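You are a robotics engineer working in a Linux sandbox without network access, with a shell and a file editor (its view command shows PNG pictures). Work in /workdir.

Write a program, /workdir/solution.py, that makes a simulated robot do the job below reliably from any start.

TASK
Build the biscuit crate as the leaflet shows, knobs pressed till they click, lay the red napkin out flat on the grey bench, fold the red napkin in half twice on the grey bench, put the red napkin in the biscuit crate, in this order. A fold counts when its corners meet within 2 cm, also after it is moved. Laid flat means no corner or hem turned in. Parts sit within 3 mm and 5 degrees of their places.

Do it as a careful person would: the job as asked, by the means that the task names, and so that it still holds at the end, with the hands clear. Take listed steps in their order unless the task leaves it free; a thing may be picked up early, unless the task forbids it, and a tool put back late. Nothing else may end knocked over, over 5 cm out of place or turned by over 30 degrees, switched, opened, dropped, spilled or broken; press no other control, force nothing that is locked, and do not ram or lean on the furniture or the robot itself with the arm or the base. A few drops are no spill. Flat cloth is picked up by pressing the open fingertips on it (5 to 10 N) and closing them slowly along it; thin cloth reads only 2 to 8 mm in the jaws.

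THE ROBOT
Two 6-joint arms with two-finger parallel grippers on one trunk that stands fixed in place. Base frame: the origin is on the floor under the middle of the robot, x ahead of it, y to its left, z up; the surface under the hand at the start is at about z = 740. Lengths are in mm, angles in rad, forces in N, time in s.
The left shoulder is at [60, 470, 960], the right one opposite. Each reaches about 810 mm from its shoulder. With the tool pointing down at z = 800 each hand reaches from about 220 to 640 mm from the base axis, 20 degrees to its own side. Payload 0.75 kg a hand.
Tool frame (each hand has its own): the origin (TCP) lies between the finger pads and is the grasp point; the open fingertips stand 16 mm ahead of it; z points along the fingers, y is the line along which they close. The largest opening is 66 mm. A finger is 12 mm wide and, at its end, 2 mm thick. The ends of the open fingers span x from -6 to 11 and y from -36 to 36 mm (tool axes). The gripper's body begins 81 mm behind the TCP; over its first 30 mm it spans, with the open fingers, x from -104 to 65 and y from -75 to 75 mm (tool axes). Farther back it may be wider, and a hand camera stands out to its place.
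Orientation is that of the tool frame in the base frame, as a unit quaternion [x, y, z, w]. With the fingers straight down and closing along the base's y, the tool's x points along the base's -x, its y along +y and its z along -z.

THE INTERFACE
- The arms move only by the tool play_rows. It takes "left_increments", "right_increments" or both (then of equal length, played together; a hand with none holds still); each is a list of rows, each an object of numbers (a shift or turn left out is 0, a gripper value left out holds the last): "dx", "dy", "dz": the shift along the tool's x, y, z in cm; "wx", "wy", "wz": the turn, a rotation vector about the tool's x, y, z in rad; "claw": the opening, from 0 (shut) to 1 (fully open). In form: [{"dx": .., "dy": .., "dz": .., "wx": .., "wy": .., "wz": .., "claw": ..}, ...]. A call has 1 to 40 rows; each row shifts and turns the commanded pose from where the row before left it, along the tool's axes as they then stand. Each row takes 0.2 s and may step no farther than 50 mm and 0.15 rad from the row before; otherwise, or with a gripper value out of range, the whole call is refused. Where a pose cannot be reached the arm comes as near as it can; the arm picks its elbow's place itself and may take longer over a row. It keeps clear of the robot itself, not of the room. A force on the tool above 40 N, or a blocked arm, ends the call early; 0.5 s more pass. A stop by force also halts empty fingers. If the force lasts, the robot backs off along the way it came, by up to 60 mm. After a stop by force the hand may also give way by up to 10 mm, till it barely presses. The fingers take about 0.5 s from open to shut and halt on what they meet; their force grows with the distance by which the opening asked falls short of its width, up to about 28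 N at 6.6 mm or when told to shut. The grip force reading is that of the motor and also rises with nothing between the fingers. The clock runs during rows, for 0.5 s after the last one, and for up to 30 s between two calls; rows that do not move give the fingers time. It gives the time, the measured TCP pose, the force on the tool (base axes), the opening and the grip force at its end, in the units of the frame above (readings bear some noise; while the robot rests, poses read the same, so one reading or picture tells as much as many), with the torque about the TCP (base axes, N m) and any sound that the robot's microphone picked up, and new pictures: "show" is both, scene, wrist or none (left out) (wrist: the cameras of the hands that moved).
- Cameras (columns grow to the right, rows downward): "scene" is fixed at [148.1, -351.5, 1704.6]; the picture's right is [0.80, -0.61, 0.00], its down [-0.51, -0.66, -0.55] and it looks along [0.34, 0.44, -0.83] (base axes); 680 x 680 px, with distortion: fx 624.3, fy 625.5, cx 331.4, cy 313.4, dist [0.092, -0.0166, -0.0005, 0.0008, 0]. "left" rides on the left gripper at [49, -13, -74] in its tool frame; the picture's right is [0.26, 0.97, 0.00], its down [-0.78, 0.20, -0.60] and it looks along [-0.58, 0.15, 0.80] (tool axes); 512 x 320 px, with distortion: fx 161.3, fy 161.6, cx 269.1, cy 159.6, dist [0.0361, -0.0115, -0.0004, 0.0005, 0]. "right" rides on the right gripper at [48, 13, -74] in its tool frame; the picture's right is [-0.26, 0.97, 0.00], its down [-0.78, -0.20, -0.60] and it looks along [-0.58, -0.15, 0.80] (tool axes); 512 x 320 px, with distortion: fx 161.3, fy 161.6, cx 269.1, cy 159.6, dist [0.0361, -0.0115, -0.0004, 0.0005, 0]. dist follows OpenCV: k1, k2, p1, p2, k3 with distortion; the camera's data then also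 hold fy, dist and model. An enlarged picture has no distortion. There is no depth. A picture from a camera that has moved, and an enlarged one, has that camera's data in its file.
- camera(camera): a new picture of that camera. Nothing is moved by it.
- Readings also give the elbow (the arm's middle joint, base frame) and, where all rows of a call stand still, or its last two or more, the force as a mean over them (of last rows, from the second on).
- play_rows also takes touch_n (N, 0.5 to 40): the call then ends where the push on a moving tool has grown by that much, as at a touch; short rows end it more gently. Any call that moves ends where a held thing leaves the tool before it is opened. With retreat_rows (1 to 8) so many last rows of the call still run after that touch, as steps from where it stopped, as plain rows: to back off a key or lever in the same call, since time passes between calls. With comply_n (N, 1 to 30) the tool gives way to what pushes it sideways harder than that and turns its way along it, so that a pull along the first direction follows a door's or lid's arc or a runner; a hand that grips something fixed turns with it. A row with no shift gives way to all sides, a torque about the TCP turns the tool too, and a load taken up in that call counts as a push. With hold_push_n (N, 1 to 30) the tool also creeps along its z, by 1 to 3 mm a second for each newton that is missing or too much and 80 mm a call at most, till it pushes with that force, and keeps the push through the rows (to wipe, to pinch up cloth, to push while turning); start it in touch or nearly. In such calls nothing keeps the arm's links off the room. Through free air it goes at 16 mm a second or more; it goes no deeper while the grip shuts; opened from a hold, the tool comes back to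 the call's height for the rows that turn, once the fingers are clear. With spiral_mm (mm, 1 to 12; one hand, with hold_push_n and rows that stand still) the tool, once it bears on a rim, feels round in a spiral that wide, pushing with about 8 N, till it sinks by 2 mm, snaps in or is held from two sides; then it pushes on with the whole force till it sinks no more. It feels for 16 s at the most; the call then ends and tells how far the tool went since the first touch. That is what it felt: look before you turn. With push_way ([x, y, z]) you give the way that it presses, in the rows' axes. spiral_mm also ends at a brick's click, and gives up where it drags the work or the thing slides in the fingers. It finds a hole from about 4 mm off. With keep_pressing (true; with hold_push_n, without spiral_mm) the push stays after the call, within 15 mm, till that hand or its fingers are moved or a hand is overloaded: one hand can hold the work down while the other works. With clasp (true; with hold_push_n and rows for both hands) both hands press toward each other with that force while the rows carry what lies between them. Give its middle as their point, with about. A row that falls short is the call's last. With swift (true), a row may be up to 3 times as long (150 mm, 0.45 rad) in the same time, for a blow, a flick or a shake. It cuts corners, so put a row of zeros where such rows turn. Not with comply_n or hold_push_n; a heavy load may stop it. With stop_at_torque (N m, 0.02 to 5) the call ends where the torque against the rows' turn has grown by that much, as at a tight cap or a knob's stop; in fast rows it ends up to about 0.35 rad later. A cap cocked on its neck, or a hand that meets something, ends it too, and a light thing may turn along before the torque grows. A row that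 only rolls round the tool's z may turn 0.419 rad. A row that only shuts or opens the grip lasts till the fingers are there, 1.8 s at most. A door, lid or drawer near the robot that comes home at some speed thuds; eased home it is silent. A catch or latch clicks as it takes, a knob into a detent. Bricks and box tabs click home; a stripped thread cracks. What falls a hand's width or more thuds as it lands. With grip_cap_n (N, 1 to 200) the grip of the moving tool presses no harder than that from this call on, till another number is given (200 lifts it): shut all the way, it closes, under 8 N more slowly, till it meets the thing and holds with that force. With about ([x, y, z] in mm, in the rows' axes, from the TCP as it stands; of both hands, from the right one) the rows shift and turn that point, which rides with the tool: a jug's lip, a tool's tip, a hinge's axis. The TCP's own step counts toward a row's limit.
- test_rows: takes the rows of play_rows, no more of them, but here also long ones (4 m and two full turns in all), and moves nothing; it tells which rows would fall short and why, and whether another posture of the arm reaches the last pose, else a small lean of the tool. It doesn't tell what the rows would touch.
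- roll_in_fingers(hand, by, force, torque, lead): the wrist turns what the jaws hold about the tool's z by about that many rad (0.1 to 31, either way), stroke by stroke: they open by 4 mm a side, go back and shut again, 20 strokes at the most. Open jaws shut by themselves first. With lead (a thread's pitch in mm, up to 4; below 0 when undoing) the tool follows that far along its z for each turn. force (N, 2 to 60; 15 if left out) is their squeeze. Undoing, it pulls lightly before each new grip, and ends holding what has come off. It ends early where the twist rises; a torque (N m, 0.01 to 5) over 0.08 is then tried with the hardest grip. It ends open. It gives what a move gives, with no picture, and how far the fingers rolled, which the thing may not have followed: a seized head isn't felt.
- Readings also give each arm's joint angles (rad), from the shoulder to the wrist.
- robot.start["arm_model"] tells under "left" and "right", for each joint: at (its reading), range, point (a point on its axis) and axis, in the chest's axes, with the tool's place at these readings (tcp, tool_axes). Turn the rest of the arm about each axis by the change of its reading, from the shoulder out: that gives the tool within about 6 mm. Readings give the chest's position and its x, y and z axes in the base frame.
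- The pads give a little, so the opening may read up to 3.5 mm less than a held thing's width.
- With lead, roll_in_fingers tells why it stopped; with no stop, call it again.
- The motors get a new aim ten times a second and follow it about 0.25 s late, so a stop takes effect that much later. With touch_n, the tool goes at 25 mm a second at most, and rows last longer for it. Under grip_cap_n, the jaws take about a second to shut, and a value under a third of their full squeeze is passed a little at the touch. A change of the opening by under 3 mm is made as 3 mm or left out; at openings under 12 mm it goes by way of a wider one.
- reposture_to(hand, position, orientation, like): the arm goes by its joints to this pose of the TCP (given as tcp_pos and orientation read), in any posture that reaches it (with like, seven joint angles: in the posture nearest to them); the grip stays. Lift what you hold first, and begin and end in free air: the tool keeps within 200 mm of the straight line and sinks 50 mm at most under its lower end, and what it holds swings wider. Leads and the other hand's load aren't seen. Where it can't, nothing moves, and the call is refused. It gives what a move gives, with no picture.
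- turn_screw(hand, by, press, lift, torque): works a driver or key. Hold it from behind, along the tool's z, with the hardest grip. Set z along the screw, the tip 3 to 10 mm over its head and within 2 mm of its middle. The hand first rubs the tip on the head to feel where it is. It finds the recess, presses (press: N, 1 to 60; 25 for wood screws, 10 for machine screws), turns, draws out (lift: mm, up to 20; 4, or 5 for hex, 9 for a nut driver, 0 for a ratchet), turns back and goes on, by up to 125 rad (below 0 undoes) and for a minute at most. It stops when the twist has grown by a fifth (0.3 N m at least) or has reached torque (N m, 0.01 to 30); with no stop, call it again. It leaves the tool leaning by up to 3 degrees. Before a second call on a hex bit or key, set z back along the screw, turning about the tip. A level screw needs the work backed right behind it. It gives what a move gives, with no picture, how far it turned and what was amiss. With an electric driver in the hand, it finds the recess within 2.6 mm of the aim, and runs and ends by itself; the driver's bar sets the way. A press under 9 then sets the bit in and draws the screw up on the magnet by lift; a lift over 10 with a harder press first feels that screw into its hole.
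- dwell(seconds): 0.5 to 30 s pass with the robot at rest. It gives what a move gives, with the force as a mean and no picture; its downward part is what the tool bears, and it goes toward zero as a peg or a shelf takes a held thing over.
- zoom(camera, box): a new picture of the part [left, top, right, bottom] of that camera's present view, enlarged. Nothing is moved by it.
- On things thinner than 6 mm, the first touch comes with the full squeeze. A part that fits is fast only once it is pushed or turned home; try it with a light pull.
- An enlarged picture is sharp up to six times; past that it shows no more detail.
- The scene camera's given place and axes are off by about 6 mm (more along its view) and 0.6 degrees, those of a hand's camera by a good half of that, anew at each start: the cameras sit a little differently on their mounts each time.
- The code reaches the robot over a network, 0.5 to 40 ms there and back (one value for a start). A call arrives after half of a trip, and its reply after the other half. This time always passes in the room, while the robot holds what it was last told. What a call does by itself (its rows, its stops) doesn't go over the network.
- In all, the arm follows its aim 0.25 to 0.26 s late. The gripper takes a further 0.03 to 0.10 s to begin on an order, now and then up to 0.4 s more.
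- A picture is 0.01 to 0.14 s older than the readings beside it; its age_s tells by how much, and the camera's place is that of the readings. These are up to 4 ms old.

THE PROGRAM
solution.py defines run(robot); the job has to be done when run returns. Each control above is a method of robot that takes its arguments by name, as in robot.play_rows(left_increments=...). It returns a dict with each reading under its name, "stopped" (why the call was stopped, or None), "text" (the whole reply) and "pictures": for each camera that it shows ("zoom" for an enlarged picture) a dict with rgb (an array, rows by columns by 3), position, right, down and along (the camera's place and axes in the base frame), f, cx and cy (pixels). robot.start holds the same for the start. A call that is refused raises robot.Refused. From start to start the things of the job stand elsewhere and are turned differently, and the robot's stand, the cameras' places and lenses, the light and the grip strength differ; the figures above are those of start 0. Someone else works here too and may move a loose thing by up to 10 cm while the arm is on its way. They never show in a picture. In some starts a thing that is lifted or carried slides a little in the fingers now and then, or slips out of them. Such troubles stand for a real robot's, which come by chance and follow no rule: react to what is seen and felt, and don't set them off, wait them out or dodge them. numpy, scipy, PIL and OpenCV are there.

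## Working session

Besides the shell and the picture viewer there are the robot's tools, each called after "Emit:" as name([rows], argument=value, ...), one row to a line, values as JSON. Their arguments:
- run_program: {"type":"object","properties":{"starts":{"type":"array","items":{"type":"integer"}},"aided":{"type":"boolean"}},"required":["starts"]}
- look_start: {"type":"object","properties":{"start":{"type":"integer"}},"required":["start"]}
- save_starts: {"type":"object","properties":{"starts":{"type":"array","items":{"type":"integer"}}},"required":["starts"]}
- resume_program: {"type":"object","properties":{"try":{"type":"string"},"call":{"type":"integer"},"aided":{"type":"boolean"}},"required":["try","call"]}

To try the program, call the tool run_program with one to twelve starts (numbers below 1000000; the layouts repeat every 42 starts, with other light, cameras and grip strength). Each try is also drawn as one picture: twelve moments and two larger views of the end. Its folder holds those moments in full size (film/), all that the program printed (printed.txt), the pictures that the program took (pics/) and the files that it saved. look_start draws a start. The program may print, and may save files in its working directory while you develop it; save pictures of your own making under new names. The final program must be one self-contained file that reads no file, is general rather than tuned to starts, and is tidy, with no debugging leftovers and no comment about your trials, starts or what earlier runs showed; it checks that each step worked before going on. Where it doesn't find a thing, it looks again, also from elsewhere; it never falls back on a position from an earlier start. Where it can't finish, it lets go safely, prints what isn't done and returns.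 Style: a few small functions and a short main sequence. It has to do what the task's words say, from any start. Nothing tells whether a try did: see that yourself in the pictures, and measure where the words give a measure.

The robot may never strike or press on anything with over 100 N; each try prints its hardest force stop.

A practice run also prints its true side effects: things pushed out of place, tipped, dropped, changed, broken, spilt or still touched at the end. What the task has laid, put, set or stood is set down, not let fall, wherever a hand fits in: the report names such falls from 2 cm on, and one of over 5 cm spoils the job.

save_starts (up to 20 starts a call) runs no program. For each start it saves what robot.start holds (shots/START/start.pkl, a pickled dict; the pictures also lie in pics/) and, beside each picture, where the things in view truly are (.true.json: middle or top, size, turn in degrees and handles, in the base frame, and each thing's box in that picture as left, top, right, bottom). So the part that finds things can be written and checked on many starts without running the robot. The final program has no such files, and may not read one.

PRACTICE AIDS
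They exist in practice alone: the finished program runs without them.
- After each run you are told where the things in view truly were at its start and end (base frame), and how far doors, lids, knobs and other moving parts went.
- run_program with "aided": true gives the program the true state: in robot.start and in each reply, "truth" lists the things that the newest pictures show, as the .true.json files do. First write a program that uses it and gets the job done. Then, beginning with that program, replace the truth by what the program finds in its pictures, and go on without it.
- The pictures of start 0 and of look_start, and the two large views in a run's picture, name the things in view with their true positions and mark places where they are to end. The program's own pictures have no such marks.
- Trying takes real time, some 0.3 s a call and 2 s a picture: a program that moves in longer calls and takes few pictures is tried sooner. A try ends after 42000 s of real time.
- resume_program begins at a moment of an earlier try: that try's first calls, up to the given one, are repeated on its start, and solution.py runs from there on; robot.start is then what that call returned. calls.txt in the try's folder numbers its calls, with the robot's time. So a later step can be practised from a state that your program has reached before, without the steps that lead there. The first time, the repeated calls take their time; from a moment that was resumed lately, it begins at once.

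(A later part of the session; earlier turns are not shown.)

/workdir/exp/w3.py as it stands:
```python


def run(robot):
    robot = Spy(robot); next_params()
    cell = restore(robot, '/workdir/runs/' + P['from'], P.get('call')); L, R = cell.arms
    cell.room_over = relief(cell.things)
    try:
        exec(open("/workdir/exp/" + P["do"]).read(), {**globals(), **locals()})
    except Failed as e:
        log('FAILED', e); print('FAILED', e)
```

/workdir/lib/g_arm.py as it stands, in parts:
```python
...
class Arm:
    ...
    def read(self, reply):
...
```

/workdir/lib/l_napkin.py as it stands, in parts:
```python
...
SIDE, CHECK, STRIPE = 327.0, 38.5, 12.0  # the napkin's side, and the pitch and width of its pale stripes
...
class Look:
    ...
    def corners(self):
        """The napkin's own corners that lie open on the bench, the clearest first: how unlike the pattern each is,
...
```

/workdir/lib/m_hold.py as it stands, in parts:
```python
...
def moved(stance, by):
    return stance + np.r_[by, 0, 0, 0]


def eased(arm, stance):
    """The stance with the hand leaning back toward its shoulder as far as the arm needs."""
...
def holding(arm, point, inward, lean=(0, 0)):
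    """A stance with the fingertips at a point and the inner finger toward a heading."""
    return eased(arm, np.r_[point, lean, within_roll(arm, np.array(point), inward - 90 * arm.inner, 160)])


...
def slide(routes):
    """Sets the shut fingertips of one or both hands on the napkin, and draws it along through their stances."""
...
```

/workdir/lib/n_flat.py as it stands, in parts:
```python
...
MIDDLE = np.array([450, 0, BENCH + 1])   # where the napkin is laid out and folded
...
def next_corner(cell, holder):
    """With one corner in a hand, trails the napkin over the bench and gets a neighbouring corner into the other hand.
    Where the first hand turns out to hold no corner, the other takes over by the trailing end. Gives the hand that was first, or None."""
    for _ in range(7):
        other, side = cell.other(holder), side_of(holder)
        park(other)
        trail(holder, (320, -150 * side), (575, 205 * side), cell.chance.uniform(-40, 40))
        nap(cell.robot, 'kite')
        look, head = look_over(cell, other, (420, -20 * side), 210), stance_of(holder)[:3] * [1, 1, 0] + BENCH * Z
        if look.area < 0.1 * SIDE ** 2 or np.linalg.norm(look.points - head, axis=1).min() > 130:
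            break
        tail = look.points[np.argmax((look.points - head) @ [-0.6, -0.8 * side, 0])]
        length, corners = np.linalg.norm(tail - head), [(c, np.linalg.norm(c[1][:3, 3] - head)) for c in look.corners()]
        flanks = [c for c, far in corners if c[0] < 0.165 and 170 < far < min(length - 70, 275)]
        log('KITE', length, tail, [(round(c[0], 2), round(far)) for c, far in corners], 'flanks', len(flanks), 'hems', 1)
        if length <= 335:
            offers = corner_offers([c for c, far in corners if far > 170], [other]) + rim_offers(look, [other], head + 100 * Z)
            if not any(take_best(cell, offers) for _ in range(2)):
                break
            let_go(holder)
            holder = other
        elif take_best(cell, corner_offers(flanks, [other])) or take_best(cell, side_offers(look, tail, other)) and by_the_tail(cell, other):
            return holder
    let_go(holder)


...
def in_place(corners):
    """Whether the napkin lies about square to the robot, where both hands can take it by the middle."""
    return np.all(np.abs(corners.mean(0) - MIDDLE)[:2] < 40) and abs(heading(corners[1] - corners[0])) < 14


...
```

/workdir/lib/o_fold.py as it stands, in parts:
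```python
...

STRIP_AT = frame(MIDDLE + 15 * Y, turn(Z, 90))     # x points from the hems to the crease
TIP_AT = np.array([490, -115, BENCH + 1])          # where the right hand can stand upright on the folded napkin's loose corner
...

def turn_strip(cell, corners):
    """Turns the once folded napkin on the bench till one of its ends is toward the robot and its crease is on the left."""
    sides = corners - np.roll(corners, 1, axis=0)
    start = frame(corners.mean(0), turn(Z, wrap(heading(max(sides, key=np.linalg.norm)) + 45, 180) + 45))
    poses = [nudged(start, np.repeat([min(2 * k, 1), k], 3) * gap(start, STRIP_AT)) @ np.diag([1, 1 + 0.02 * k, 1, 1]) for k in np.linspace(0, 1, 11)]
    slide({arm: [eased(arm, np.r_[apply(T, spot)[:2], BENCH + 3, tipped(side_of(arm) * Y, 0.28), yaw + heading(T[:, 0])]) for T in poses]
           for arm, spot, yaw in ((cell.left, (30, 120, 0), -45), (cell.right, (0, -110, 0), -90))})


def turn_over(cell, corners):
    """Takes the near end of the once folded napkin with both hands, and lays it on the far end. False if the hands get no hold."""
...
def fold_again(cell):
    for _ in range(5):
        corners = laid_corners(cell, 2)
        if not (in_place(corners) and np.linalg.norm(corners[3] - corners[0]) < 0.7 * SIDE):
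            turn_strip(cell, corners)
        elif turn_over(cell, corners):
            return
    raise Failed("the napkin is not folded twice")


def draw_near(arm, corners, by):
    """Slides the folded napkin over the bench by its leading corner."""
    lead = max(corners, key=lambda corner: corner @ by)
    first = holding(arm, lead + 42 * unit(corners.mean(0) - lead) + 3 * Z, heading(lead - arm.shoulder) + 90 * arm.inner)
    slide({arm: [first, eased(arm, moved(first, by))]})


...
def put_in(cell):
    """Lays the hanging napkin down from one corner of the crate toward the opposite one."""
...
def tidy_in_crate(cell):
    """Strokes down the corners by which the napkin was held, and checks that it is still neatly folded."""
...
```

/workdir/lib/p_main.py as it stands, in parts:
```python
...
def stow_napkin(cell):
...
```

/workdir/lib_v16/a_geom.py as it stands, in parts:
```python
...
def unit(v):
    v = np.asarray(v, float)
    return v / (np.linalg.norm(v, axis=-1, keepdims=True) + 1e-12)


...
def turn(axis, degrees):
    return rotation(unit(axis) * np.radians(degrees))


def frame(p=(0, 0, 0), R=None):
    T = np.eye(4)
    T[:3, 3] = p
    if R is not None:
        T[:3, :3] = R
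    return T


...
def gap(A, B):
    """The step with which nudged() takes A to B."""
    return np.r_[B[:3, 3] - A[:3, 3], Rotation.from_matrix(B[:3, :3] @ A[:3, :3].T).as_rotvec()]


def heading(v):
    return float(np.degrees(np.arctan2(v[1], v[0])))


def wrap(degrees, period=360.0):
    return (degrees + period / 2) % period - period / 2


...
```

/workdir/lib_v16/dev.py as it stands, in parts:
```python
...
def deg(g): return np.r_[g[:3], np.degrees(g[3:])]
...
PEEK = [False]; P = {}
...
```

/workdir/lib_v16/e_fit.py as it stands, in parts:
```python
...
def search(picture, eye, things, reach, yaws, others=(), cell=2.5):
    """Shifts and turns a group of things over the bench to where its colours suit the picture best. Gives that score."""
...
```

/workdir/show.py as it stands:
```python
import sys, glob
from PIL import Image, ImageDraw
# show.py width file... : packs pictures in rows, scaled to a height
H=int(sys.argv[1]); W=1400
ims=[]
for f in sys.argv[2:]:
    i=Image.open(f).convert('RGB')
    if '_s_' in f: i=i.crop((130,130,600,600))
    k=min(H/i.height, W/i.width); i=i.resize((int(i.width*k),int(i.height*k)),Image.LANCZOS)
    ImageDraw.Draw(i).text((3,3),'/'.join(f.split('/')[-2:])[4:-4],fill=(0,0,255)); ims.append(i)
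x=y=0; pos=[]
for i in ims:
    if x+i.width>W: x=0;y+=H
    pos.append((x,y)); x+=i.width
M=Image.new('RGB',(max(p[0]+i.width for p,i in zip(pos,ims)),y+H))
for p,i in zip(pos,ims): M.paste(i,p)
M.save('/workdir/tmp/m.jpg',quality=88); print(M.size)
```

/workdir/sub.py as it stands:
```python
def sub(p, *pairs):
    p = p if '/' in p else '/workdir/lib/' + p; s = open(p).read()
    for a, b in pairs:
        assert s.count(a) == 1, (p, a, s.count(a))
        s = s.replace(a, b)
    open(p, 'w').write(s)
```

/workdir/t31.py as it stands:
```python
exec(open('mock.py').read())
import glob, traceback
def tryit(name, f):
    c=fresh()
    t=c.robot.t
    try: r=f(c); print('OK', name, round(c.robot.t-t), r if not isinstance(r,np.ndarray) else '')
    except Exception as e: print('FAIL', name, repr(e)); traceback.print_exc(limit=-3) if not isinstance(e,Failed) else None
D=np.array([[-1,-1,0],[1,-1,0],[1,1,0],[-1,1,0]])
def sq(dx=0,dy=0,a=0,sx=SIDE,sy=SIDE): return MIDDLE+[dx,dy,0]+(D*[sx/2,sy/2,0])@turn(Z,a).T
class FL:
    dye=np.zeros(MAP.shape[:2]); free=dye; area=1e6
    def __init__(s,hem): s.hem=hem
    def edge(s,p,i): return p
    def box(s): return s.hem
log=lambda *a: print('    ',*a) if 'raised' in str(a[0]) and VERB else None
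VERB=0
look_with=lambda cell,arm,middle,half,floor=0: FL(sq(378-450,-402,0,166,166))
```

```bash
cd /workdir; python3 - <<'E'
from sub import sub
sub('o_fold.py',
('''def turn_strip(cell, corners):
    """Turns the once folded napkin on the bench till one of its ends is toward the robot and its crease is on the left."""
    sides = corners - np.roll(corners, 1, axis=0)
    start = frame(corners.mean(0), turn(Z, wrap(heading(max(sides, key=np.linalg.norm)) + 45, 180) + 45))
''','''def strip_pose(corners):
    sides = corners - np.roll(corners, 1, axis=0)
    return frame(corners.mean(0), turn(Z, wrap(heading(max(sides, key=np.linalg.norm)) + 45, 180) + 45))


def turn_strip(start):
    """Turns the once folded napkin on the bench till one of its ends is toward the robot and its crease is on the left."""
'''.replace('turn_strip(start)','turn_strip(cell, start)')),
('''        if not (in_place(corners) and np.linalg.norm(corners[3] - corners[0]) < 0.7 * SIDE):
            turn_strip(cell, corners)
''','''        log('strip', deg(gap(STRIP_AT, strip_pose(corners))))
        if np.any(np.abs(gap(STRIP_AT, strip_pose(corners))[[0, 1, 5]]) > [14, 30, 0.11]):
            turn_strip(cell, strip_pose(corners))
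'''),
('''    first = holding(arm, lead + 42 * unit(corners.mean(0) - lead) + 3 * Z, heading(lead - arm.shoulder) + 90 * arm.inner)
    slide({arm: [first, eased(arm, moved(first, by))]})
''','''    spot = lead + 42 * unit(corners.mean(0) - lead) + 3 * Z
    slide({arm: [holding(arm, spot + k * by, heading(lead - arm.shoulder) + 90 * arm.inner) for k in np.linspace(0, 1, 5)]})
'''))
E
cat > t33.py <<'E'
exec(open('t31.py').read())
for x,y,a in ((350,0,0),(365,10,5),(450,15,80),(475,25,96),(475,5,84),(430,-20,90),(470,50,90)):
    tryit(('turn',x,y,a), lambda c: turn_strip(c, strip_pose(sq(x-450,y,a,SIDE/2))))
for d in itertools.product((-14,14),(-15,45),(-6,6)):
    tryit(('fold2',d), lambda c: turn_over(c,sq(*d,sy=SIDE/2+5,sx=334)))
find_crate=lambda c: None; neat=lambda *a: True
VERB=1
for d in ((80,15,0),(100,45,8),(100,45,-8),(70,-15,-8)):
    seq=iter([sq(*d,sx=166,sy=166)]+[sq(490-83-450+d[0]-80,-115+83+d[1]-15,d[2],166,166)]*9)
    laid_corners=lambda c,l: next(seq)
    tryit(('put',d), lambda c: (put_in(c), tidy_in_crate(c)))
E
python3 t33.py
```

```text
OK ('turn', 350, 0, 0) 24 None
OK ('turn', 365, 10, 5) 23 None
OK ('turn', 450, 15, 80) 17 None
OK ('turn', 475, 25, 96) 17 None
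OK ('turn', 475, 5, 84) 17 None
OK ('turn', 430, -20, 90) 18 None
FAIL ('turn', 470, 50, 90) Failed('the right arm cannot reach [584.  46. 758.]')
OK ('fold2', (-14, -15, -6)) 0 False
OK ('fold2', (-14, -15, 6)) 0 False
OK ('fold2', (-14, 45, -6)) 0 False
OK ('fold2', (-14, 45, 6)) 0 False
OK ('fold2', (14, -15, -6)) 35 True
OK ('fold2', (14, -15, 6)) 35 True
OK ('fold2', (14, 45, -6)) 35 True
FAIL ('fold2', (14, 45, 6)) Failed('the right arm cannot reach [638.  -9. 776.]')
OK ('put', (80, 15, 0)) 87 (None, None)
FAIL ('put', (100, 45, 8)) Failed('the folded napkin is not taken up')
OK ('put', (100, 45, -8)) 89 (None, None)
OK ('put', (70, -15, -8)) 86 (None, None)
```

```bash
cd /workdir; python3 - <<'E'
from sub import sub
sub('o_fold.py',
("STRIP_AT = frame(MIDDLE + 15 * Y, turn(Z, 90))     #","STRIP_AT = frame(MIDDLE + 6 * X, turn(Z, 90))      #"),
("> [14, 30, 0.11])","> [11, 24, 0.09])"),
("    for _ in range(5):\n        corners = laid_corners(cell, 2)","    for _ in range(7):\n        corners = laid_corners(cell, 2)"))
E
cat > t33.py <<'E'
exec(open('t31.py').read())
for x,y,a in ((350,0,0),(365,10,5),(450,15,80),(475,25,96),(475,5,84),(430,-20,90),(470,35,90)):
    tryit(('turn',x,y,a), lambda c: turn_strip(c, strip_pose(sq(x-450,y,a,SIDE/2))))
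for d in itertools.product((-5,17),(-24,24),(-5,5)):
    tryit(('fold2',d), lambda c: turn_over(c,sq(*d,sy=SIDE/2+5,sx=334)))
E
python3 t33.py; cat > exp/d_all.py <<'E'
PEEK[0] = True
stow_napkin(cell); log('STOWED')
E
echo '[{"from":"101_start13/flat699.pkl","call":699,"do":"d_all.py","oracle":70}]' > tmp/params.json; ./mk.sh exp/w3.py
```

```text
OK ('turn', 350, 0, 0) 24 None
OK ('turn', 365, 10, 5) 23 None
OK ('turn', 450, 15, 80) 17 None
OK ('turn', 475, 25, 96) 18 None
OK ('turn', 475, 5, 84) 17 None
OK ('turn', 430, -20, 90) 17 None
OK ('turn', 470, 35, 90) 18 None
OK ('fold2', (-5, -24, -5)) 35 True
OK ('fold2', (-5, -24, 5)) 36 True
OK ('fold2', (-5, 24, -5)) 36 True
OK ('fold2', (-5, 24, 5)) 35 True
FAIL ('fold2', (17, -24, -5)) Failed('the left arm cannot reach [637.  35. 770.]')
OK ('fold2', (17, -24, 5)) 35 True
OK ('fold2', (17, 24, -5)) 35 True
FAIL ('fold2', (17, 24, 5)) Failed('the right arm cannot reach [637. -35. 770.]')
```

```bash
cd /workdir; sed -i 's/MIDDLE + 6 \* X/MIDDLE + 5 * X/; s/> \[11, 24, 0.09\]/> [10, 24, 0.09]/' lib/o_fold.py; ./mk.sh exp/w3.py; ls runs/101_start13/*.pkl | grep -v look
```

```text
runs/101_start13/built560.pkl
runs/101_start13/flat699.pkl
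runs/101_start13/once725.pkl
runs/101_start13/room580.pkl
runs/101_start13/twice771.pkl
runs/101_start13/walls350.pkl
```

Emit:
resume_program(try="101_start13", call=699, aided=true)

```text
start 13: the program ran to its end; ended at 1178 s after 174 calls; force stops 0; side effects: none; picture: runs/135_start13/film.png
truly, at the start (base frame, mm): crate base middle [464.0, 87.0, 779.0], turned -101.0 degrees; green fir side middle [499.0, 437.0, 773.0], turned 0.0 degrees; red star side middle [499.0, 402.0, 773.0], turned 0.0 degrees; cream arched side middle [499.0, 367.0, 784.0], turned 0.0 degrees; green fir side middle [500.0, 332.0, 773.0], turned 0.0 degrees; handle rail middle [499.0, 518.0, 781.0], turned 0.0 degrees; handle rail middle [499.0, 475.0, 781.0], turned 0.0 degrees; red corner knob middle [296.0, 506.0, 751.0], turned -63.0 degrees; red corner knob middle [282.0, 429.0, 751.0], turned -5.0 degrees; red corner knob middle [377.0, 285.0, 751.0], turned -68.0 degrees; red corner knob middle [286.0, 331.0, 751.0], turned 159.0 degrees; red napkin middle [483.0, -229.0, 757.0], its own corners [[441.0, -255.0, 740.0], [388.0, -229.0, 757.0], [434.0, -199.0, 771.0], [572.0, -304.0, 741.0]], 25% lying open; grey bench top [645.0, 30.0, 740.0], turned 90.0 degrees; biscuit crate top [464.0, 87.0, 749.0], turned -101.0 degrees; crate parts board middle [474.0, 422.0, 750.0], turned -90.0 degrees
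truly, at the end (base frame, mm): crate base middle [370.0, -406.0, 779.0], turned -93.0 degrees; green fir side middle [364.0, -521.0, 775.0], turned 177.0 degrees; red star side middle [255.0, -401.0, 775.0], turned -93.0 degrees; cream arched side middle [485.0, -410.0, 786.0], turned 87.0 degrees; green fir side middle [375.0, -291.0, 775.0], turned -3.0 degrees; handle rail middle [364.0, -521.0, 821.0], turned 177.0 degrees; handle rail middle [375.0, -291.0, 822.0], turned -3.0 degrees; red corner knob middle [249.0, -515.0, 823.0], turned 47.0 degrees; red corner knob middle [490.0, -296.0, 823.0], turned 63.0 degrees; red corner knob middle [479.0, -526.0, 823.0], turned -50.0 degrees; red corner knob middle [260.0, -286.0, 823.0], turned 121.0 degrees; red napkin middle [363.0, -422.0, 753.0], its own corners [[438.0, -491.0, 762.0], [424.0, -487.0, 750.0], [440.0, -492.0, 752.0], [454.0, -492.0, 751.0]], 27% lying open; grey bench top [645.0, 30.0, 740.0], turned 90.0 degrees; biscuit crate top [370.0, -406.0, 749.0], turned -93.0 degrees; crate parts board middle [474.0, 422.0, 750.0], turned -90.0 degrees
```

```bash
cd /workdir; d=$(ls -td runs/*/ | head -1); echo $d; cut -c1-200 $d/log.txt | grep -v "  plan\|edges"
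```

```text
runs/135_start13/
   0 #0 PARAMS {'from': '101_start13/flat699.pkl', 'call': 699, 'do': 'd_all.py', 'oracle': 70}
 906 #700    TRUTH red star side [ 255. -401.  775.]
 906 #700    TRUTH green fir side [ 364. -521.  775.]
 906 #700    TRUTH green fir side [ 375. -291.  775.]
 906 #700    TRUTH cream arched side [ 485. -410.  786.]
 906 #700    TRUTH crate parts board [474. 422. 750.]
 906 #700    TRUTH crate base [ 370. -406.  779.]
 911 #706    NAP round [[624, 157, 742], [620, -165, 754], [294, -184, 741], [293, 154, 743]] 0.99 754.00
 911 #706    squares 64 area 1.04
 911 #706    flat: ripple 10.44 missing 3.00 short 0.93
 943 #726    NAP smooth [[628, 162, 742], [640, -174, 749], [306, -191, 741], [296, 145, 743]] 1.00 749.00
 943 #726    squares 64 area 1.05
 943 #726    flat: ripple 10.51 missing 3.00 short -5.46
 943 #726 CHECKPOINT flat
 972 #741   clamp [(7.3, 4.9), (7.3, 5.1)]
 972 #741   JAM left 7.30
 973 #743   JAM right 7.30
 977 #746    STOP play_rows stopped in row 4 (left hand): the held thing left the tool; the commanded pose is now the measured one
 978 #747   PINCHED [3.6, 2.6] [2.3, 2.6] [2.9, 0.5]
 978 #748    NAP pinched [[604, 161, 742], [617, -175, 749], [329, -194, 741], [314, 144, 743]] 0.88 783.00
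 978 #748       gaps pinched [336, 449, 290, 289, 440, 338]
 986 #751    NAP hung [[206, 161, 789], [213, -174, 786], [190, -177, 784], [194, 156, 790]] 0.08 956.00
 986 #751       gaps hung [335, 338, 13, 23, 331, 333]
 994 #753    NAP down [[285, 160, 741], [282, -177, 741], [282, -179, 744], [286, 157, 745]] 0.48 770.00
 994 #753       gaps down [337, 339, 5, 4, 334, 336]
 994 #754     down l p [445.2 149.4 770.1] err [-0.6  0.4 -2.3] [0.3 0.1 0. ] F [ 13.7 -10.3  -4.6] w 2.30
 994 #755     down r p [ 445.2 -151.   767.6] err [-1.2 -2.6 -4.5] [-0.3  0.4  0.1] F [-12.2  -6.5   4. ] w 2.60
 999 #758    NAP out [[285, 160, 741], [282, -177, 741], [282, -179, 744], [286, 157, 745]] 0.50 747.00
 999 #758       gaps out [337, 339, 5, 4, 334, 336]
 999 #758 CHECKPOINT once
1004 #762    NAP laid2 [[285, 160, 741], [282, -177, 741], [282, -179, 744], [286, 157, 745]] 0.50 747.00
1004 #762       gaps laid2 [337, 339, 5, 4, 334, 336]
1004 #762 NEAT 2 [ 4.8  5.8 12.4 12.4] squares 32 regular 32 [3.8 4.  4.3 4.8 4.9 6.8]
1004 #762 strip [-84.5  -0.7   0.   -0.   -0.  -90.5]
1033 #777    NAP laid2 [[273, -83, 741], [609, -111, 741], [611, -111, 744], [277, -82, 745]] 0.51 748.00
1033 #777       gaps laid2 [337, 339, 6, 4, 333, 335]
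1033 #777 NEAT 2 [ 3.3  5.3 11.8 13.8] squares 33 regular 33 [4.  4.7 4.8 4.9 6.2 6.3]
1033 #777 strip [-1.7 -5.8  0.   0.   0.  -4.8]
1054 #789   straddle [1.  0.4 0.  1.2] [ 1.9  0.9 -0.1  1.6]
1056 #790    STOP play_rows stopped in row 10 (left hand): the held thing left the tool; the commanded pose is now the measured one
1058 #792     g l p [308.6  69.7 755.7] err [-6.9 -1.5 -0.1] [ 0.2  0.3 -0.3] F [ 1.1 -6.6 24.3] w 7.30
1058 #793     g r p [299.4 -58.1 756.6] err [-5.7  1.6  0.1] [0.1 0.1 0.7] F [ 0.2  8.4 24.9] w 7.30
1059 #794   clamp [(3.6, 8.5), (4.0, 10.0)]
1061 #795    STOP play_rows stopped in row 4 (right hand): the held thing left the tool; the commanded pose is now the measured one
1063 #796   SCOOPED 30.00 [3.6, 4.0] [2.6, 2.0] [2.6, 4.6]
1063 #797     up l p [315.3  72.  777.1] err [-0.2  0.8 -2.7] [ 0.3  0.4 -0. ] F [ 0.3  0.1 -6. ] w 2.60
1063 #798     up r p [306.1 -59.3 780. ] err [ 1.   0.4 -0.6] [-0.1  0.1 -0.2] F [ 3.1  5.5 -7.2] w 2.00
1063 #799    NAP scooped [[302, -74, 768], [597, -106, 741], [598, -107, 744], [299, -80, 782]] 0.46 782.00
1063 #799       gaps scooped [298, 299, 16, 3, 302, 303]
1068 #801    NAP apex [[445, -90, 855], [597, -106, 741], [598, -107, 744], [447, -97, 867]] 0.30 867.00
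1068 #801       gaps apex [191, 190, 14, 3, 196, 195]
1068 #802     apex l p [460.   60.  864.9] err [-2.2 -0.3 -5.3] [ 0.5  0.  -0.4] F [-12.2  10.8  -0.2] w 2.60
1068 #803     apex r p [451.3 -73.7 865.9] err [-2.9 -0.9 -4.3] [-0.6  0.5 -0.1] F [-12.1  -7.9  -0.7] w 2.00
1072 #805    NAP down [[581, -99, 756], [603, -104, 740], [605, -104, 741], [577, -109, 768]] 0.24 773.00
1072 #805       gaps down [28, 29, 16, 2, 39, 39]
1072 #806     down l p [585.8  54.7 764.7] err [-5.8  1.6 -6.5] [ 0.3  0.6 -0.1] F [-11.9   6.9   5.2] w 2.60
1072 #807     down r p [583.7 -86.8 768.3] err [-0.3  0.  -3.4] [-0.5  0.1  0.1] F [1.4 3.  5.1] w 2.00
1076 #810    NAP out [[604, -102, 753], [603, -107, 741], [605, -106, 741], [621, -113, 741]] 0.27 767.00
1076 #810       gaps out [13, 13, 24, 2, 19, 17]
1076 #810 CHECKPOINT twice
1080 #814    NAP laid4 [[604, -102, 753], [603, -107, 741], [605, -106, 741], [621, -113, 741]] 0.27 767.00
1080 #814       gaps laid4 [13, 13, 24, 2, 19, 17]
1080 #814 NEAT 4 [ 5.1  9.1 11.  12.2] squares 13 regular 10 [ 6.9  8.   8.2 10.1 10.8 10.8]
1100 #825    NAP laid4 [[459, -141, 752], [459, -144, 741], [461, -145, 741], [472, -156, 741]] 0.27 767.00
1100 #825       gaps laid4 [11, 12, 23, 2, 18, 16]
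1100 #825 NEAT 4 [ 7.   9.   9.5 10.4] squares 12 regular 11 [ 5.1  5.5  6.1  6.5  6.6 13.8]
1116 #834   straddle [0.4 2.1 0.1 2.8]
1121 #835    STOP play_rows stopped in row 15 (right hand): the held thing left the tool; the commanded pose is now the measured one
1122 #837     g r p [ 461.  -105.8  757.4] err [ 1.9 -2.1  0.1] [ 0.3  0.1 -0.6] F [ 0.8 -2.6 20.9] w 7.30
1123 #838   clamp [(3.3, 25.5)]
1124 #839    STOP play_rows stopped in row 3 (right hand): the held thing left the tool; the commanded pose is now the measured one
1126 #840   SCOOPED 50 [3.3] [2.6] [24.0]
1126 #841     up r p [ 459.5 -102.3  779.1] err [ 0.4  1.5 -2.2] [ 0.4 -0.   0.2] F [ 7.1  5.2 -5.5] w 2.60
1126 #842    NAP scooped [[453, -114, 792], [440, -114, 763], [451, -113, 777], [451, -109, 765]] 0.24 792.00
1126 #842       gaps scooped [32, 15, 28, 18, 12, 13]
1128 #845    NAP peeled [[441, -97, 819], [432, -104, 790], [441, -100, 805], [443, -99, 792]] 0.22 819.00
1128 #845       gaps peeled [31, 14, 27, 18, 12, 13]
1128 #845 BEHIND 0.00 1.00
1133 #847    NAP hang [[389, -15, 1077], [388, -11, 1046], [393, -13, 1064], [398, -7, 1053]] 0.11 1077.00
1133 #847       gaps hang [31, 14, 27, 19, 13, 13]
1142 #850 crate 0 0.61 [-0.1 -0.2  0.3]
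1152 #853    NAP laid [[403, -443, 794], [396, -453, 765], [403, -446, 781], [405, -444, 767]] 0.23 794.00
1152 #853       gaps laid [31, 13, 27, 19, 13, 14]
1152 #854     laid r p [ 414.7 -434.7  782.8] err [ 0.  -0.7 -3.2] [-0.1  0.1 -0.3] F [-6.7 -0.6  4.1] w 2.60
1162 #862    NAP in [[418, -471, 765], [409, -473, 750], [425, -479, 752], [435, -469, 751]] 0.25 769.00
1162 #862       gaps in [18, 17, 22, 17, 26, 14]
1162 #862 NEAT 4 [14.1 33.6 33.6 33.6] squares 18 regular 18 [4.2 4.3 4.4 4.7 8.2 8.5]
1178 #873    NAP stroked [[438, -491, 762], [424, -487, 750], [440, -492, 752], [454, -492, 751]] 0.27 770.00
1178 #873       gaps stroked [19, 10, 19, 17, 30, 14]
1178 #873 NEAT 4 [22.  26.1 34.3 41.4] squares 18 regular 17 [3.1 3.3 3.3 3.9 7.3 9.5]
1178 #873 STOWED
```

```bash
cd /workdir/runs/135_start13; ls *.jpg; python3 ../../show.py 330 v0705_look.jpg v0725_look.jpg v0761_look.jpg v0776_look.jpg v0813_look.jpg v0824_look.jpg v0861_look.jpg v0872_look.jpg p079[2378]* p080[67]* 2>&1 | tail -1
```

```text
p0754_downl.jpg
p0755_downr.jpg
p0792_gl.jpg
p0793_gr.jpg
p0797_upl.jpg
p0798_upr.jpg
p0802_apexl.jpg
p0803_apexr.jpg
p0806_downl.jpg
p0807_downr.jpg
p0837_gr.jpg
p0841_upr.jpg
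p0854_laidr.jpg
v0704_look.jpg
v0725_look.jpg
v0761_look.jpg
v0776_look.jpg
v0781_look.jpg
v0782_look.jpg
v0813_look.jpg
v0824_look.jpg
v0828_look.jpg
v0844_look.jpg
v0861_look.jpg
v0872_look.jpg
FileNotFoundError: [Errno 2] No such file or directory: 'v0705_look.jpg'
```

View /workdir/tmp/m.jpg

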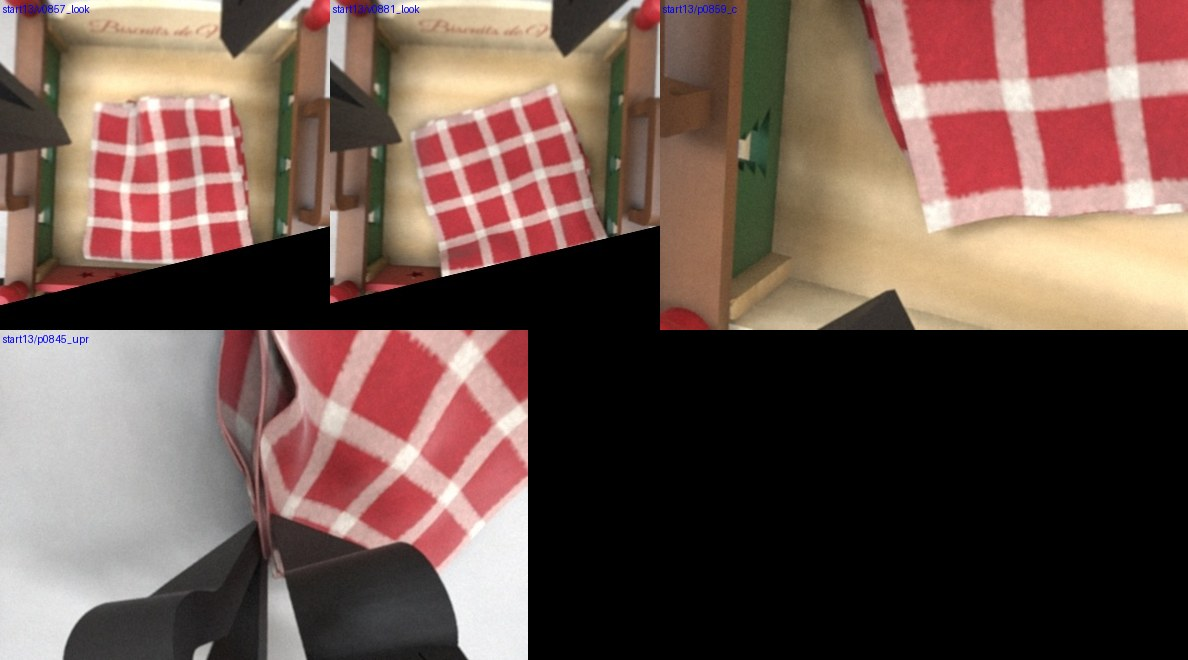

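```bash
cd /workdir/runs/135_start13; python3 ../../show.py 330 v0704_look.jpg v0725_look.jpg v0761_look.jpg v0776_look.jpg v0813_look.jpg v0824_look.jpg v0861_look.jpg v0872_look.jpg p079[78]* p080[67]* 2>&1 | tail -1
```

```text
(1320, 1320)
```

View /workdir/tmp/m.jpg

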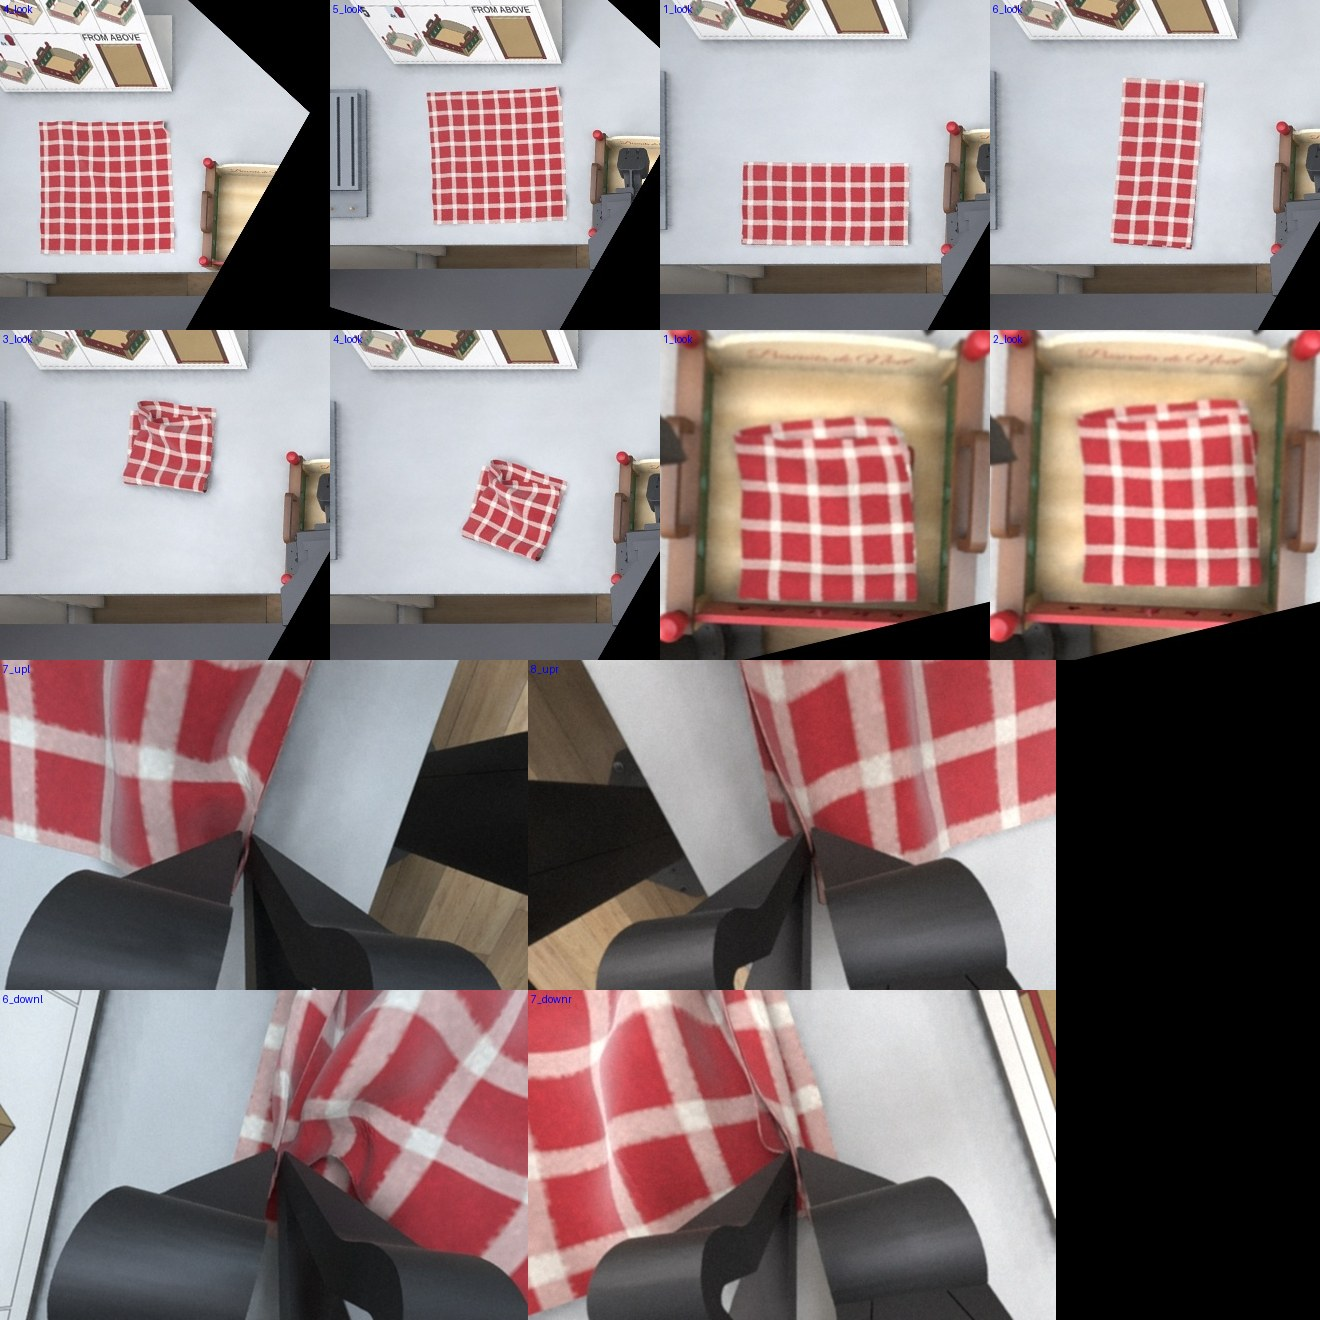

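```bash
cd /workdir; cat > tmp/pt.py <<'E'
import re,glob,numpy as np,sys
np.set_printoptions(precision=0,suppress=True,linewidth=200)
for d in sys.argv[1:]:
    L=open(d+'/log.txt').read().split('\n')
    for i,l in enumerate(L):
        if 'NAP apex' in l:
            get=lambda tag,rng:next((np.array(eval(re.search(r'(\[\[.*\]\])',L[j]).group(1))) for j in rng if 0<=j<len(L) and 'NAP '+tag in L[j]),None)
            a=get('laid2',range(i,i-40,-1)); s=get('scooped',range(i,i-12,-1)); o=get('out',range(i,i+16))
            txt=lambda tag:next((L[j][11:].strip() for j in range(i,i-25,-1) if tag in L[j]),'')
            if a is None or o is None or s is None: continue
            near=np.argsort(a[:,0])[:2]; far=np.argsort(a[:,0])[2:]
            near=near[np.argsort(a[near,2])]; far=far[np.argsort(a[far,2])]
            par=re.search(r"PARAMS (.*)",L[0]); 
            print(d[5:],l[:10],'b-t before',a[near[0]]-a[near[1]],'held',s[near[0]]-s[near[1]],'end: 2nd',o[far[1]]-o[far[0]],'3rd',o[near[1]]-o[far[0]],'top',o[near[0]]-o[far[0]],'max',round(max(np.linalg.norm(p-q) for p in o for q in o)), '|',txt('straddle')[8:],txt('clamp'), (re.sub(r"'(from|call|do|oracle)': [^,]*,?",'',par.group(1)) if par else ''))
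E
python3 tmp/pt.py $(ls -d runs/1[0-3][0-9]_* runs/9[0-9]_* | sort -t/ -k2 -n) 2>&1 | cut -c1-290
```

```text
111_start13 1018 #771  b-t before [ -7  -6 -13] held [-27   4 -41] end: 2nd [ 1 -3  1] 3rd [ 5 -7  1] top [-132   86    6] max 166 |  [0.9 1.7 0.1 2.4] [ 2.   1.7 -0.1  2.2] clamp [(2.6, 2.6), (2.0, 2.2)] {    'way': 'B'}
115_start13 1023 #777  b-t before [ -7  -6 -13] held [-24  16 -38] end: 2nd [  51 -135    2] 3rd [  76 -147    8] top [153 -85   1] max 175 |  [0.8 0.8 0.  1.6] [1.9 1.  0.  1.8] clamp [(2.6, 2.2), (2.0, 1.9)] {   
117_start13 1064 #802  b-t before [  1   4 -12] held [-33   1 -32] end: 2nd [-1 -3  1] 3rd [6 0 0] top [1 7 7] max 12 |  [ 1.   0.4 -0.   1.1] [ 1.9  0.9 -0.1  1.7] clamp [(2.6, 1.3), (6.3, 10.8)] {    'm': 3}
127_start13 1012 #767  b-t before [ 5 -1 -1] held [ 0  8 -1] end: 2nd [-5  1  1] 3rd [12  2  0] top [-7 10 13] max 24 |  [0.9 1.  0.1 1.6] [1.7 0.9 0.4 2.1] clamp [(3.6, 7.5), (2.6, 30.4)] {   'm': 0, 'route': [[130, 240], [60, 190], [25, 130], [5, 90], [-20, 60], [-55, 35], [-88, 14]]}
135_start13 1068 #801  b-t before [-4 -1 -4] held [  3   6 -14] end: 2nd [2 1 0] 3rd [18 -6  0] top [ 1  5 12] max 24 |  [1.  0.4 0.  1.2] [ 1.9  0.9 -0.1  1.6] clamp [(3.6, 8.5), (4.0, 10.0)] {   ls: cannot access 'runs/9[0-9]_*': No such file or directory
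```

```bash
cd /workdir; for d in runs/101_*; do echo "== $d"; grep "gaps laid\|gaps in\|gaps hung\|PINCHED.*,.*,\|RETRY stow\|WAY\|STOWED" $d/log.txt | grep -v laid1 | cut -c1-90; done | head -130; cat tmp/o_fold_corner.py | sed -n 1,200p | grep -n "def " ; cat tmp/o_fold_scoop.py | grep -n "def "
```

```text
== runs/101_start13
 926 #712   PINCHED [2.6, 2.3] [2.6, 2.3] [2.4, 1.1]
 932 #718       gaps hung [327, 337, 15, 34, 322, 331]
 948 #729       gaps laid2 [332, 341, 4, 17, 329, 338]
 976 #743       gaps laid2 [329, 336, 3, 16, 327, 334]
1003 #756   PINCHED [2.6, 2.6] [4.3, 2.6] [2.7, 1.0]
1012 #764       gaps hung [53, 105, 93, 70, 70, 28]
1023 #771 WAY A
1028 #775       gaps laid4 [42, 79, 103, 44, 80, 42]
1028 #775 RETRY stow_napkin the napkin is not neatly folded
1960 #1204 RETRY stow_napkin the napkin is not laid flat
== runs/101_start16
 788 #663 RETRY stow_napkin the right arm cannot reach [ 641. -461.  758.]
1532 #1030   PINCHED [2.7, 2.7] [2.7, 2.7] [0.9, 0.5]
1538 #1036       gaps hung [331, 337, 38, 6, 318, 324]
1558 #1049       gaps laid2 [335, 343, 24, 8, 325, 332]
1591 #1065       gaps laid2 [332, 340, 21, 9, 322, 330]
1610 #1076   PINCHED [3.6, 2.7] [3.6, 2.5] [4.5, 1.2]
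1616 #1082       gaps hung [69, 136, 124, 107, 102, 14]
1628 #1089 WAY A
1637 #1095       gaps laid4 [81, 109, 104, 152, 150, 7]
1637 #1095 RETRY stow_napkin the napkin is not neatly folded
1839 #1201   PINCHED [2.9, 2.7] [2.7, 2.5] [0.9, 0.9]
1845 #1207       gaps hung [333, 342, 18, 10, 318, 328]
1865 #1220       gaps laid2 [333, 343, 17, 11, 322, 332]
1898 #1236       gaps laid2 [333, 341, 16, 10, 322, 331]
1919 #1248   PINCHED [3.4, 3.4] [3.4, 3.2] [0.1, 0.3]
1931 #1259       gaps laid2 [296, 312, 8, 17, 304, 320]
1951 #1271   PINCHED [4.4, 2.7] [3.0, 2.5] [1.3, 1.4]
1958 #1277       gaps hung [17, 109, 145, 120, 155, 91]
1969 #1284 WAY B
1979 #1290       gaps laid4 [14, 88, 182, 88, 184, 98]
1979 #1290 RETRY stow_napkin the napkin is not neatly folded
== runs/101_start18
1166 #846   PINCHED [2.7, 2.5] [2.5, 2.5] [0.6, 1.1]
1172 #852       gaps hung [12, 334, 317, 322, 305, 29]
1192 #865       gaps laid2 [7, 337, 321, 330, 314, 30]
1192 #865 RETRY stow_napkin the napkin is not neatly folded
1446 #990   PINCHED [2.5, 2.5] [2.5, 2.5] [1.0, 0.9]
1452 #996       gaps hung [309, 331, 17, 47, 300, 320]
1472 #1009       gaps laid2 [325, 339, 9, 20, 318, 332]
1505 #1025       gaps laid2 [322, 337, 9, 21, 315, 330]
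1526 #1036   PINCHED [3.4, 3.8] [3.4, 3.6] [8.9, 0.0]
1538 #1047       gaps laid2 [280, 301, 12, 24, 285, 306]
1561 #1059   PINCHED [3.8, 3.8] [3.6, 2.5] [3.1, 32.8]
1567 #1065       gaps hung [69, 42, 33, 46, 60, 28]
1579 #1072 WAY B
1589 #1078       gaps laid4 [35, 21, 26, 40, 39, 27]
1589 #1078 RETRY stow_napkin the napkin is not neatly folded
2035 #1286 RETRY stow_napkin the napkin is not laid flat
== runs/101_start2
1230 #932   PINCHED [2.6, 3.5] [2.4, 2.6] [1.4, 0.8]
1236 #938       gaps hung [335, 336, 18, 5, 329, 330]
1255 #951       gaps laid2 [337, 339, 4, 4, 333, 335]
1286 #967       gaps laid2 [335, 338, 3, 4, 332, 335]
1308 #978   PINCHED [2.4, 2.4] [2.4, 2.4] [30.1, 0.5]
1314 #984       gaps hung [8, 93, 87, 93, 90, 51]
1326 #991 WAY B
1334 #997       gaps laid4 [5, 103, 75, 104, 78, 56]
1334 #997 RETRY stow_napkin the napkin is not neatly folded
1675 #1174 RETRY stow_napkin the napkin is not neatly folded
1692 #1191 RETRY stow_napkin the napkin is not neatly folded
1708 #1208 RETRY stow_napkin the napkin is not neatly folded
1724 #1225 RETRY stow_napkin the napkin is not neatly folded
1740 #1242 RETRY stow_napkin the napkin is not neatly folded
1785 #1271   PINCHED [2.4, 3.3] [2.4, 2.9] [3.6, 0.7]
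1791 #1277       gaps hung [6, 336, 327, 330, 321, 12]
1801 #1283 RETRY stow_napkin a hand has met something
2024 #1393 RETRY stow_napkin the napkin is not laid flat
== runs/101_start22
1334 #939   PINCHED [2.4, 2.2] [2.5, 2.2] [1.5, 1.2]
1340 #945       gaps hung [326, 332, 5, 14, 321, 327]
1359 #958       gaps laid2 [330, 336, 5, 13, 325, 331]
1390 #974       gaps laid2 [327, 333, 4, 13, 323, 329]
1419 #988   PINCHED [4.1, 3.5] [5.0, 3.2] [3.9, 3.3]
1432 #998       gaps hung [33, 33, 10, 12, 30, 26]
1445 #1006 WAY A
1453 #1012       gaps laid4 [13, 5, 3, 15, 13, 4]
1505 #1035       gaps laid [10, 7, 2, 17, 12, 5]
1511 #1042       gaps in [19, 6, 7, 21, 13, 12]
1511 #1042 STOWED
== runs/101_start26
2064 #1284 RETRY stow_napkin the napkin is not laid flat
== runs/101_start29
 970 #738   PINCHED [2.4, 2.8] [2.4, 2.4] [1.2, 1.3]
 976 #744       gaps hung [53, 339, 327, 321, 310, 12]
 992 #755       gaps laid2 [30, 346, 333, 328, 315, 13]
 992 #755 RETRY stow_napkin the napkin is not neatly folded
1481 #988   PINCHED [2.4, 2.6] [2.4, 2.4] [1.8, 1.0]
1487 #994       gaps hung [317, 327, 10, 15, 322, 332]
1502 #1005       gaps laid2 [315, 331, 6, 22, 319, 335]
1530 #1019       gaps laid2 [313, 329, 5, 22, 318, 333]
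1551 #1031   PINCHED [2.4, 3.4] [2.6, 3.4] [33.0, 1.1]
1557 #1037       gaps hung [27, 30, 27, 17, 47, 47]
1569 #1044 WAY B
1574 #1048       gaps laid4 [10, 11, 22, 21, 20, 25]
1574 #1048 RETRY stow_napkin the napkin is not neatly folded
1912 #1219   PINCHED [2.6, 2.2] [2.4, 2.2] [1.7, 1.6]
1918 #1225       gaps hung [9, 335, 332, 327, 324, 9]
1934 #1236       gaps laid2 [9, 340, 337, 334, 331, 12]
1962 #1250       gaps laid2 [8, 340, 334, 335, 329, 13]
1992 #1265   PINCHED [2.4, 4.0] [2.4, 3.6] [33.6, 5.6]
1998 #1271       gaps hung [20, 39, 41, 54, 51, 16]
2010 #1278 WAY A
2014 #1282       gaps laid4 [11, 30, 28, 24, 23, 13]
2014 #1282 RETRY stow_napkin the napkin is not neatly folded
== runs/101_start34
== runs/101_start38
2002 #1528 RETRY stow_napkin the napkin is not laid flat
== runs/101_start4
1509 #1056   PINCHED [2.3, 2.5] [2.3, 2.5] [3.0, 1.3]
1515 #1062       gaps hung [315, 333, 18, 46, 311, 327]
1534 #1075       gaps laid2 [324, 337, 6, 26, 319, 332]
1534 #1075 RETRY stow_napkin the napkin is not neatly folded
1881 #1264   PINCHED [2.5, 2.5] [2.5, 2.5] [1.1, 1.3]
1888 #1270       gaps hung [19, 334, 310, 331, 309, 44]
1907 #1283       gaps laid2 [4, 338, 316, 335, 313, 35]
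1907 #1283 RETRY stow_napkin the napkin is not neatly folded
== runs/101_start7
1416 #1140   PINCHED [2.7, 2.7] [2.7, 2.7] [0.8, 0.7]
1422 #1146       gaps hung [326, 332, 26, 7, 325, 331]
1441 #1159       gaps laid2 [323, 328, 27, 6, 321, 325]
1441 #1159 RETRY stow_napkin the napkin is not neatly folded
1744 #1315   PINCHED [2.4, 2.7] [2.4, 2.7] [1.8, 1.1]
1750 #1321       gaps hung [25, 315, 310, 327, 324, 25]
1769 #1334       gaps laid2 [13, 331, 331, 330, 330, 6]
1800 #1350       gaps laid2 [13, 329, 328, 327, 326, 8]
1822 #1362   PINCHED [2.7, 2.4] [2.7, 2.7] [27.0, 0.5]
1830 #1369       gaps hung [106, 99, 72, 39, 147, 120]
1842 #1376 WAY B
9:def neat(look, layers):
21:def laid_corners(cell, layers):
30:def fold_over(cell, corners, layers):
55:def turn_strip(cell, corners):
64:def fold(cell, layers):
74:def take_folded(cell):
91:def put_in(cell):
95:    def route(*stops):
115:def look_in_crate(cell):
119:def take_out(cell):
9:def neat(look, layers):
21:def laid_corners(cell, layers):
30:def astride(cell, arm, spot, across, layers, opening):
40:def pinch_middle(cell, corners):
50:def raise_middle(cell, corners):
83:def lay_double(cell, layers):
101:def turn_strip(cell, corners):
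110:def fold(cell, layers):
120:def take_folded(cell):
145:def put_in(cell):
149:    def route(*stops):
173:def look_in_crate(cell):
177:def take_out(cell):
```

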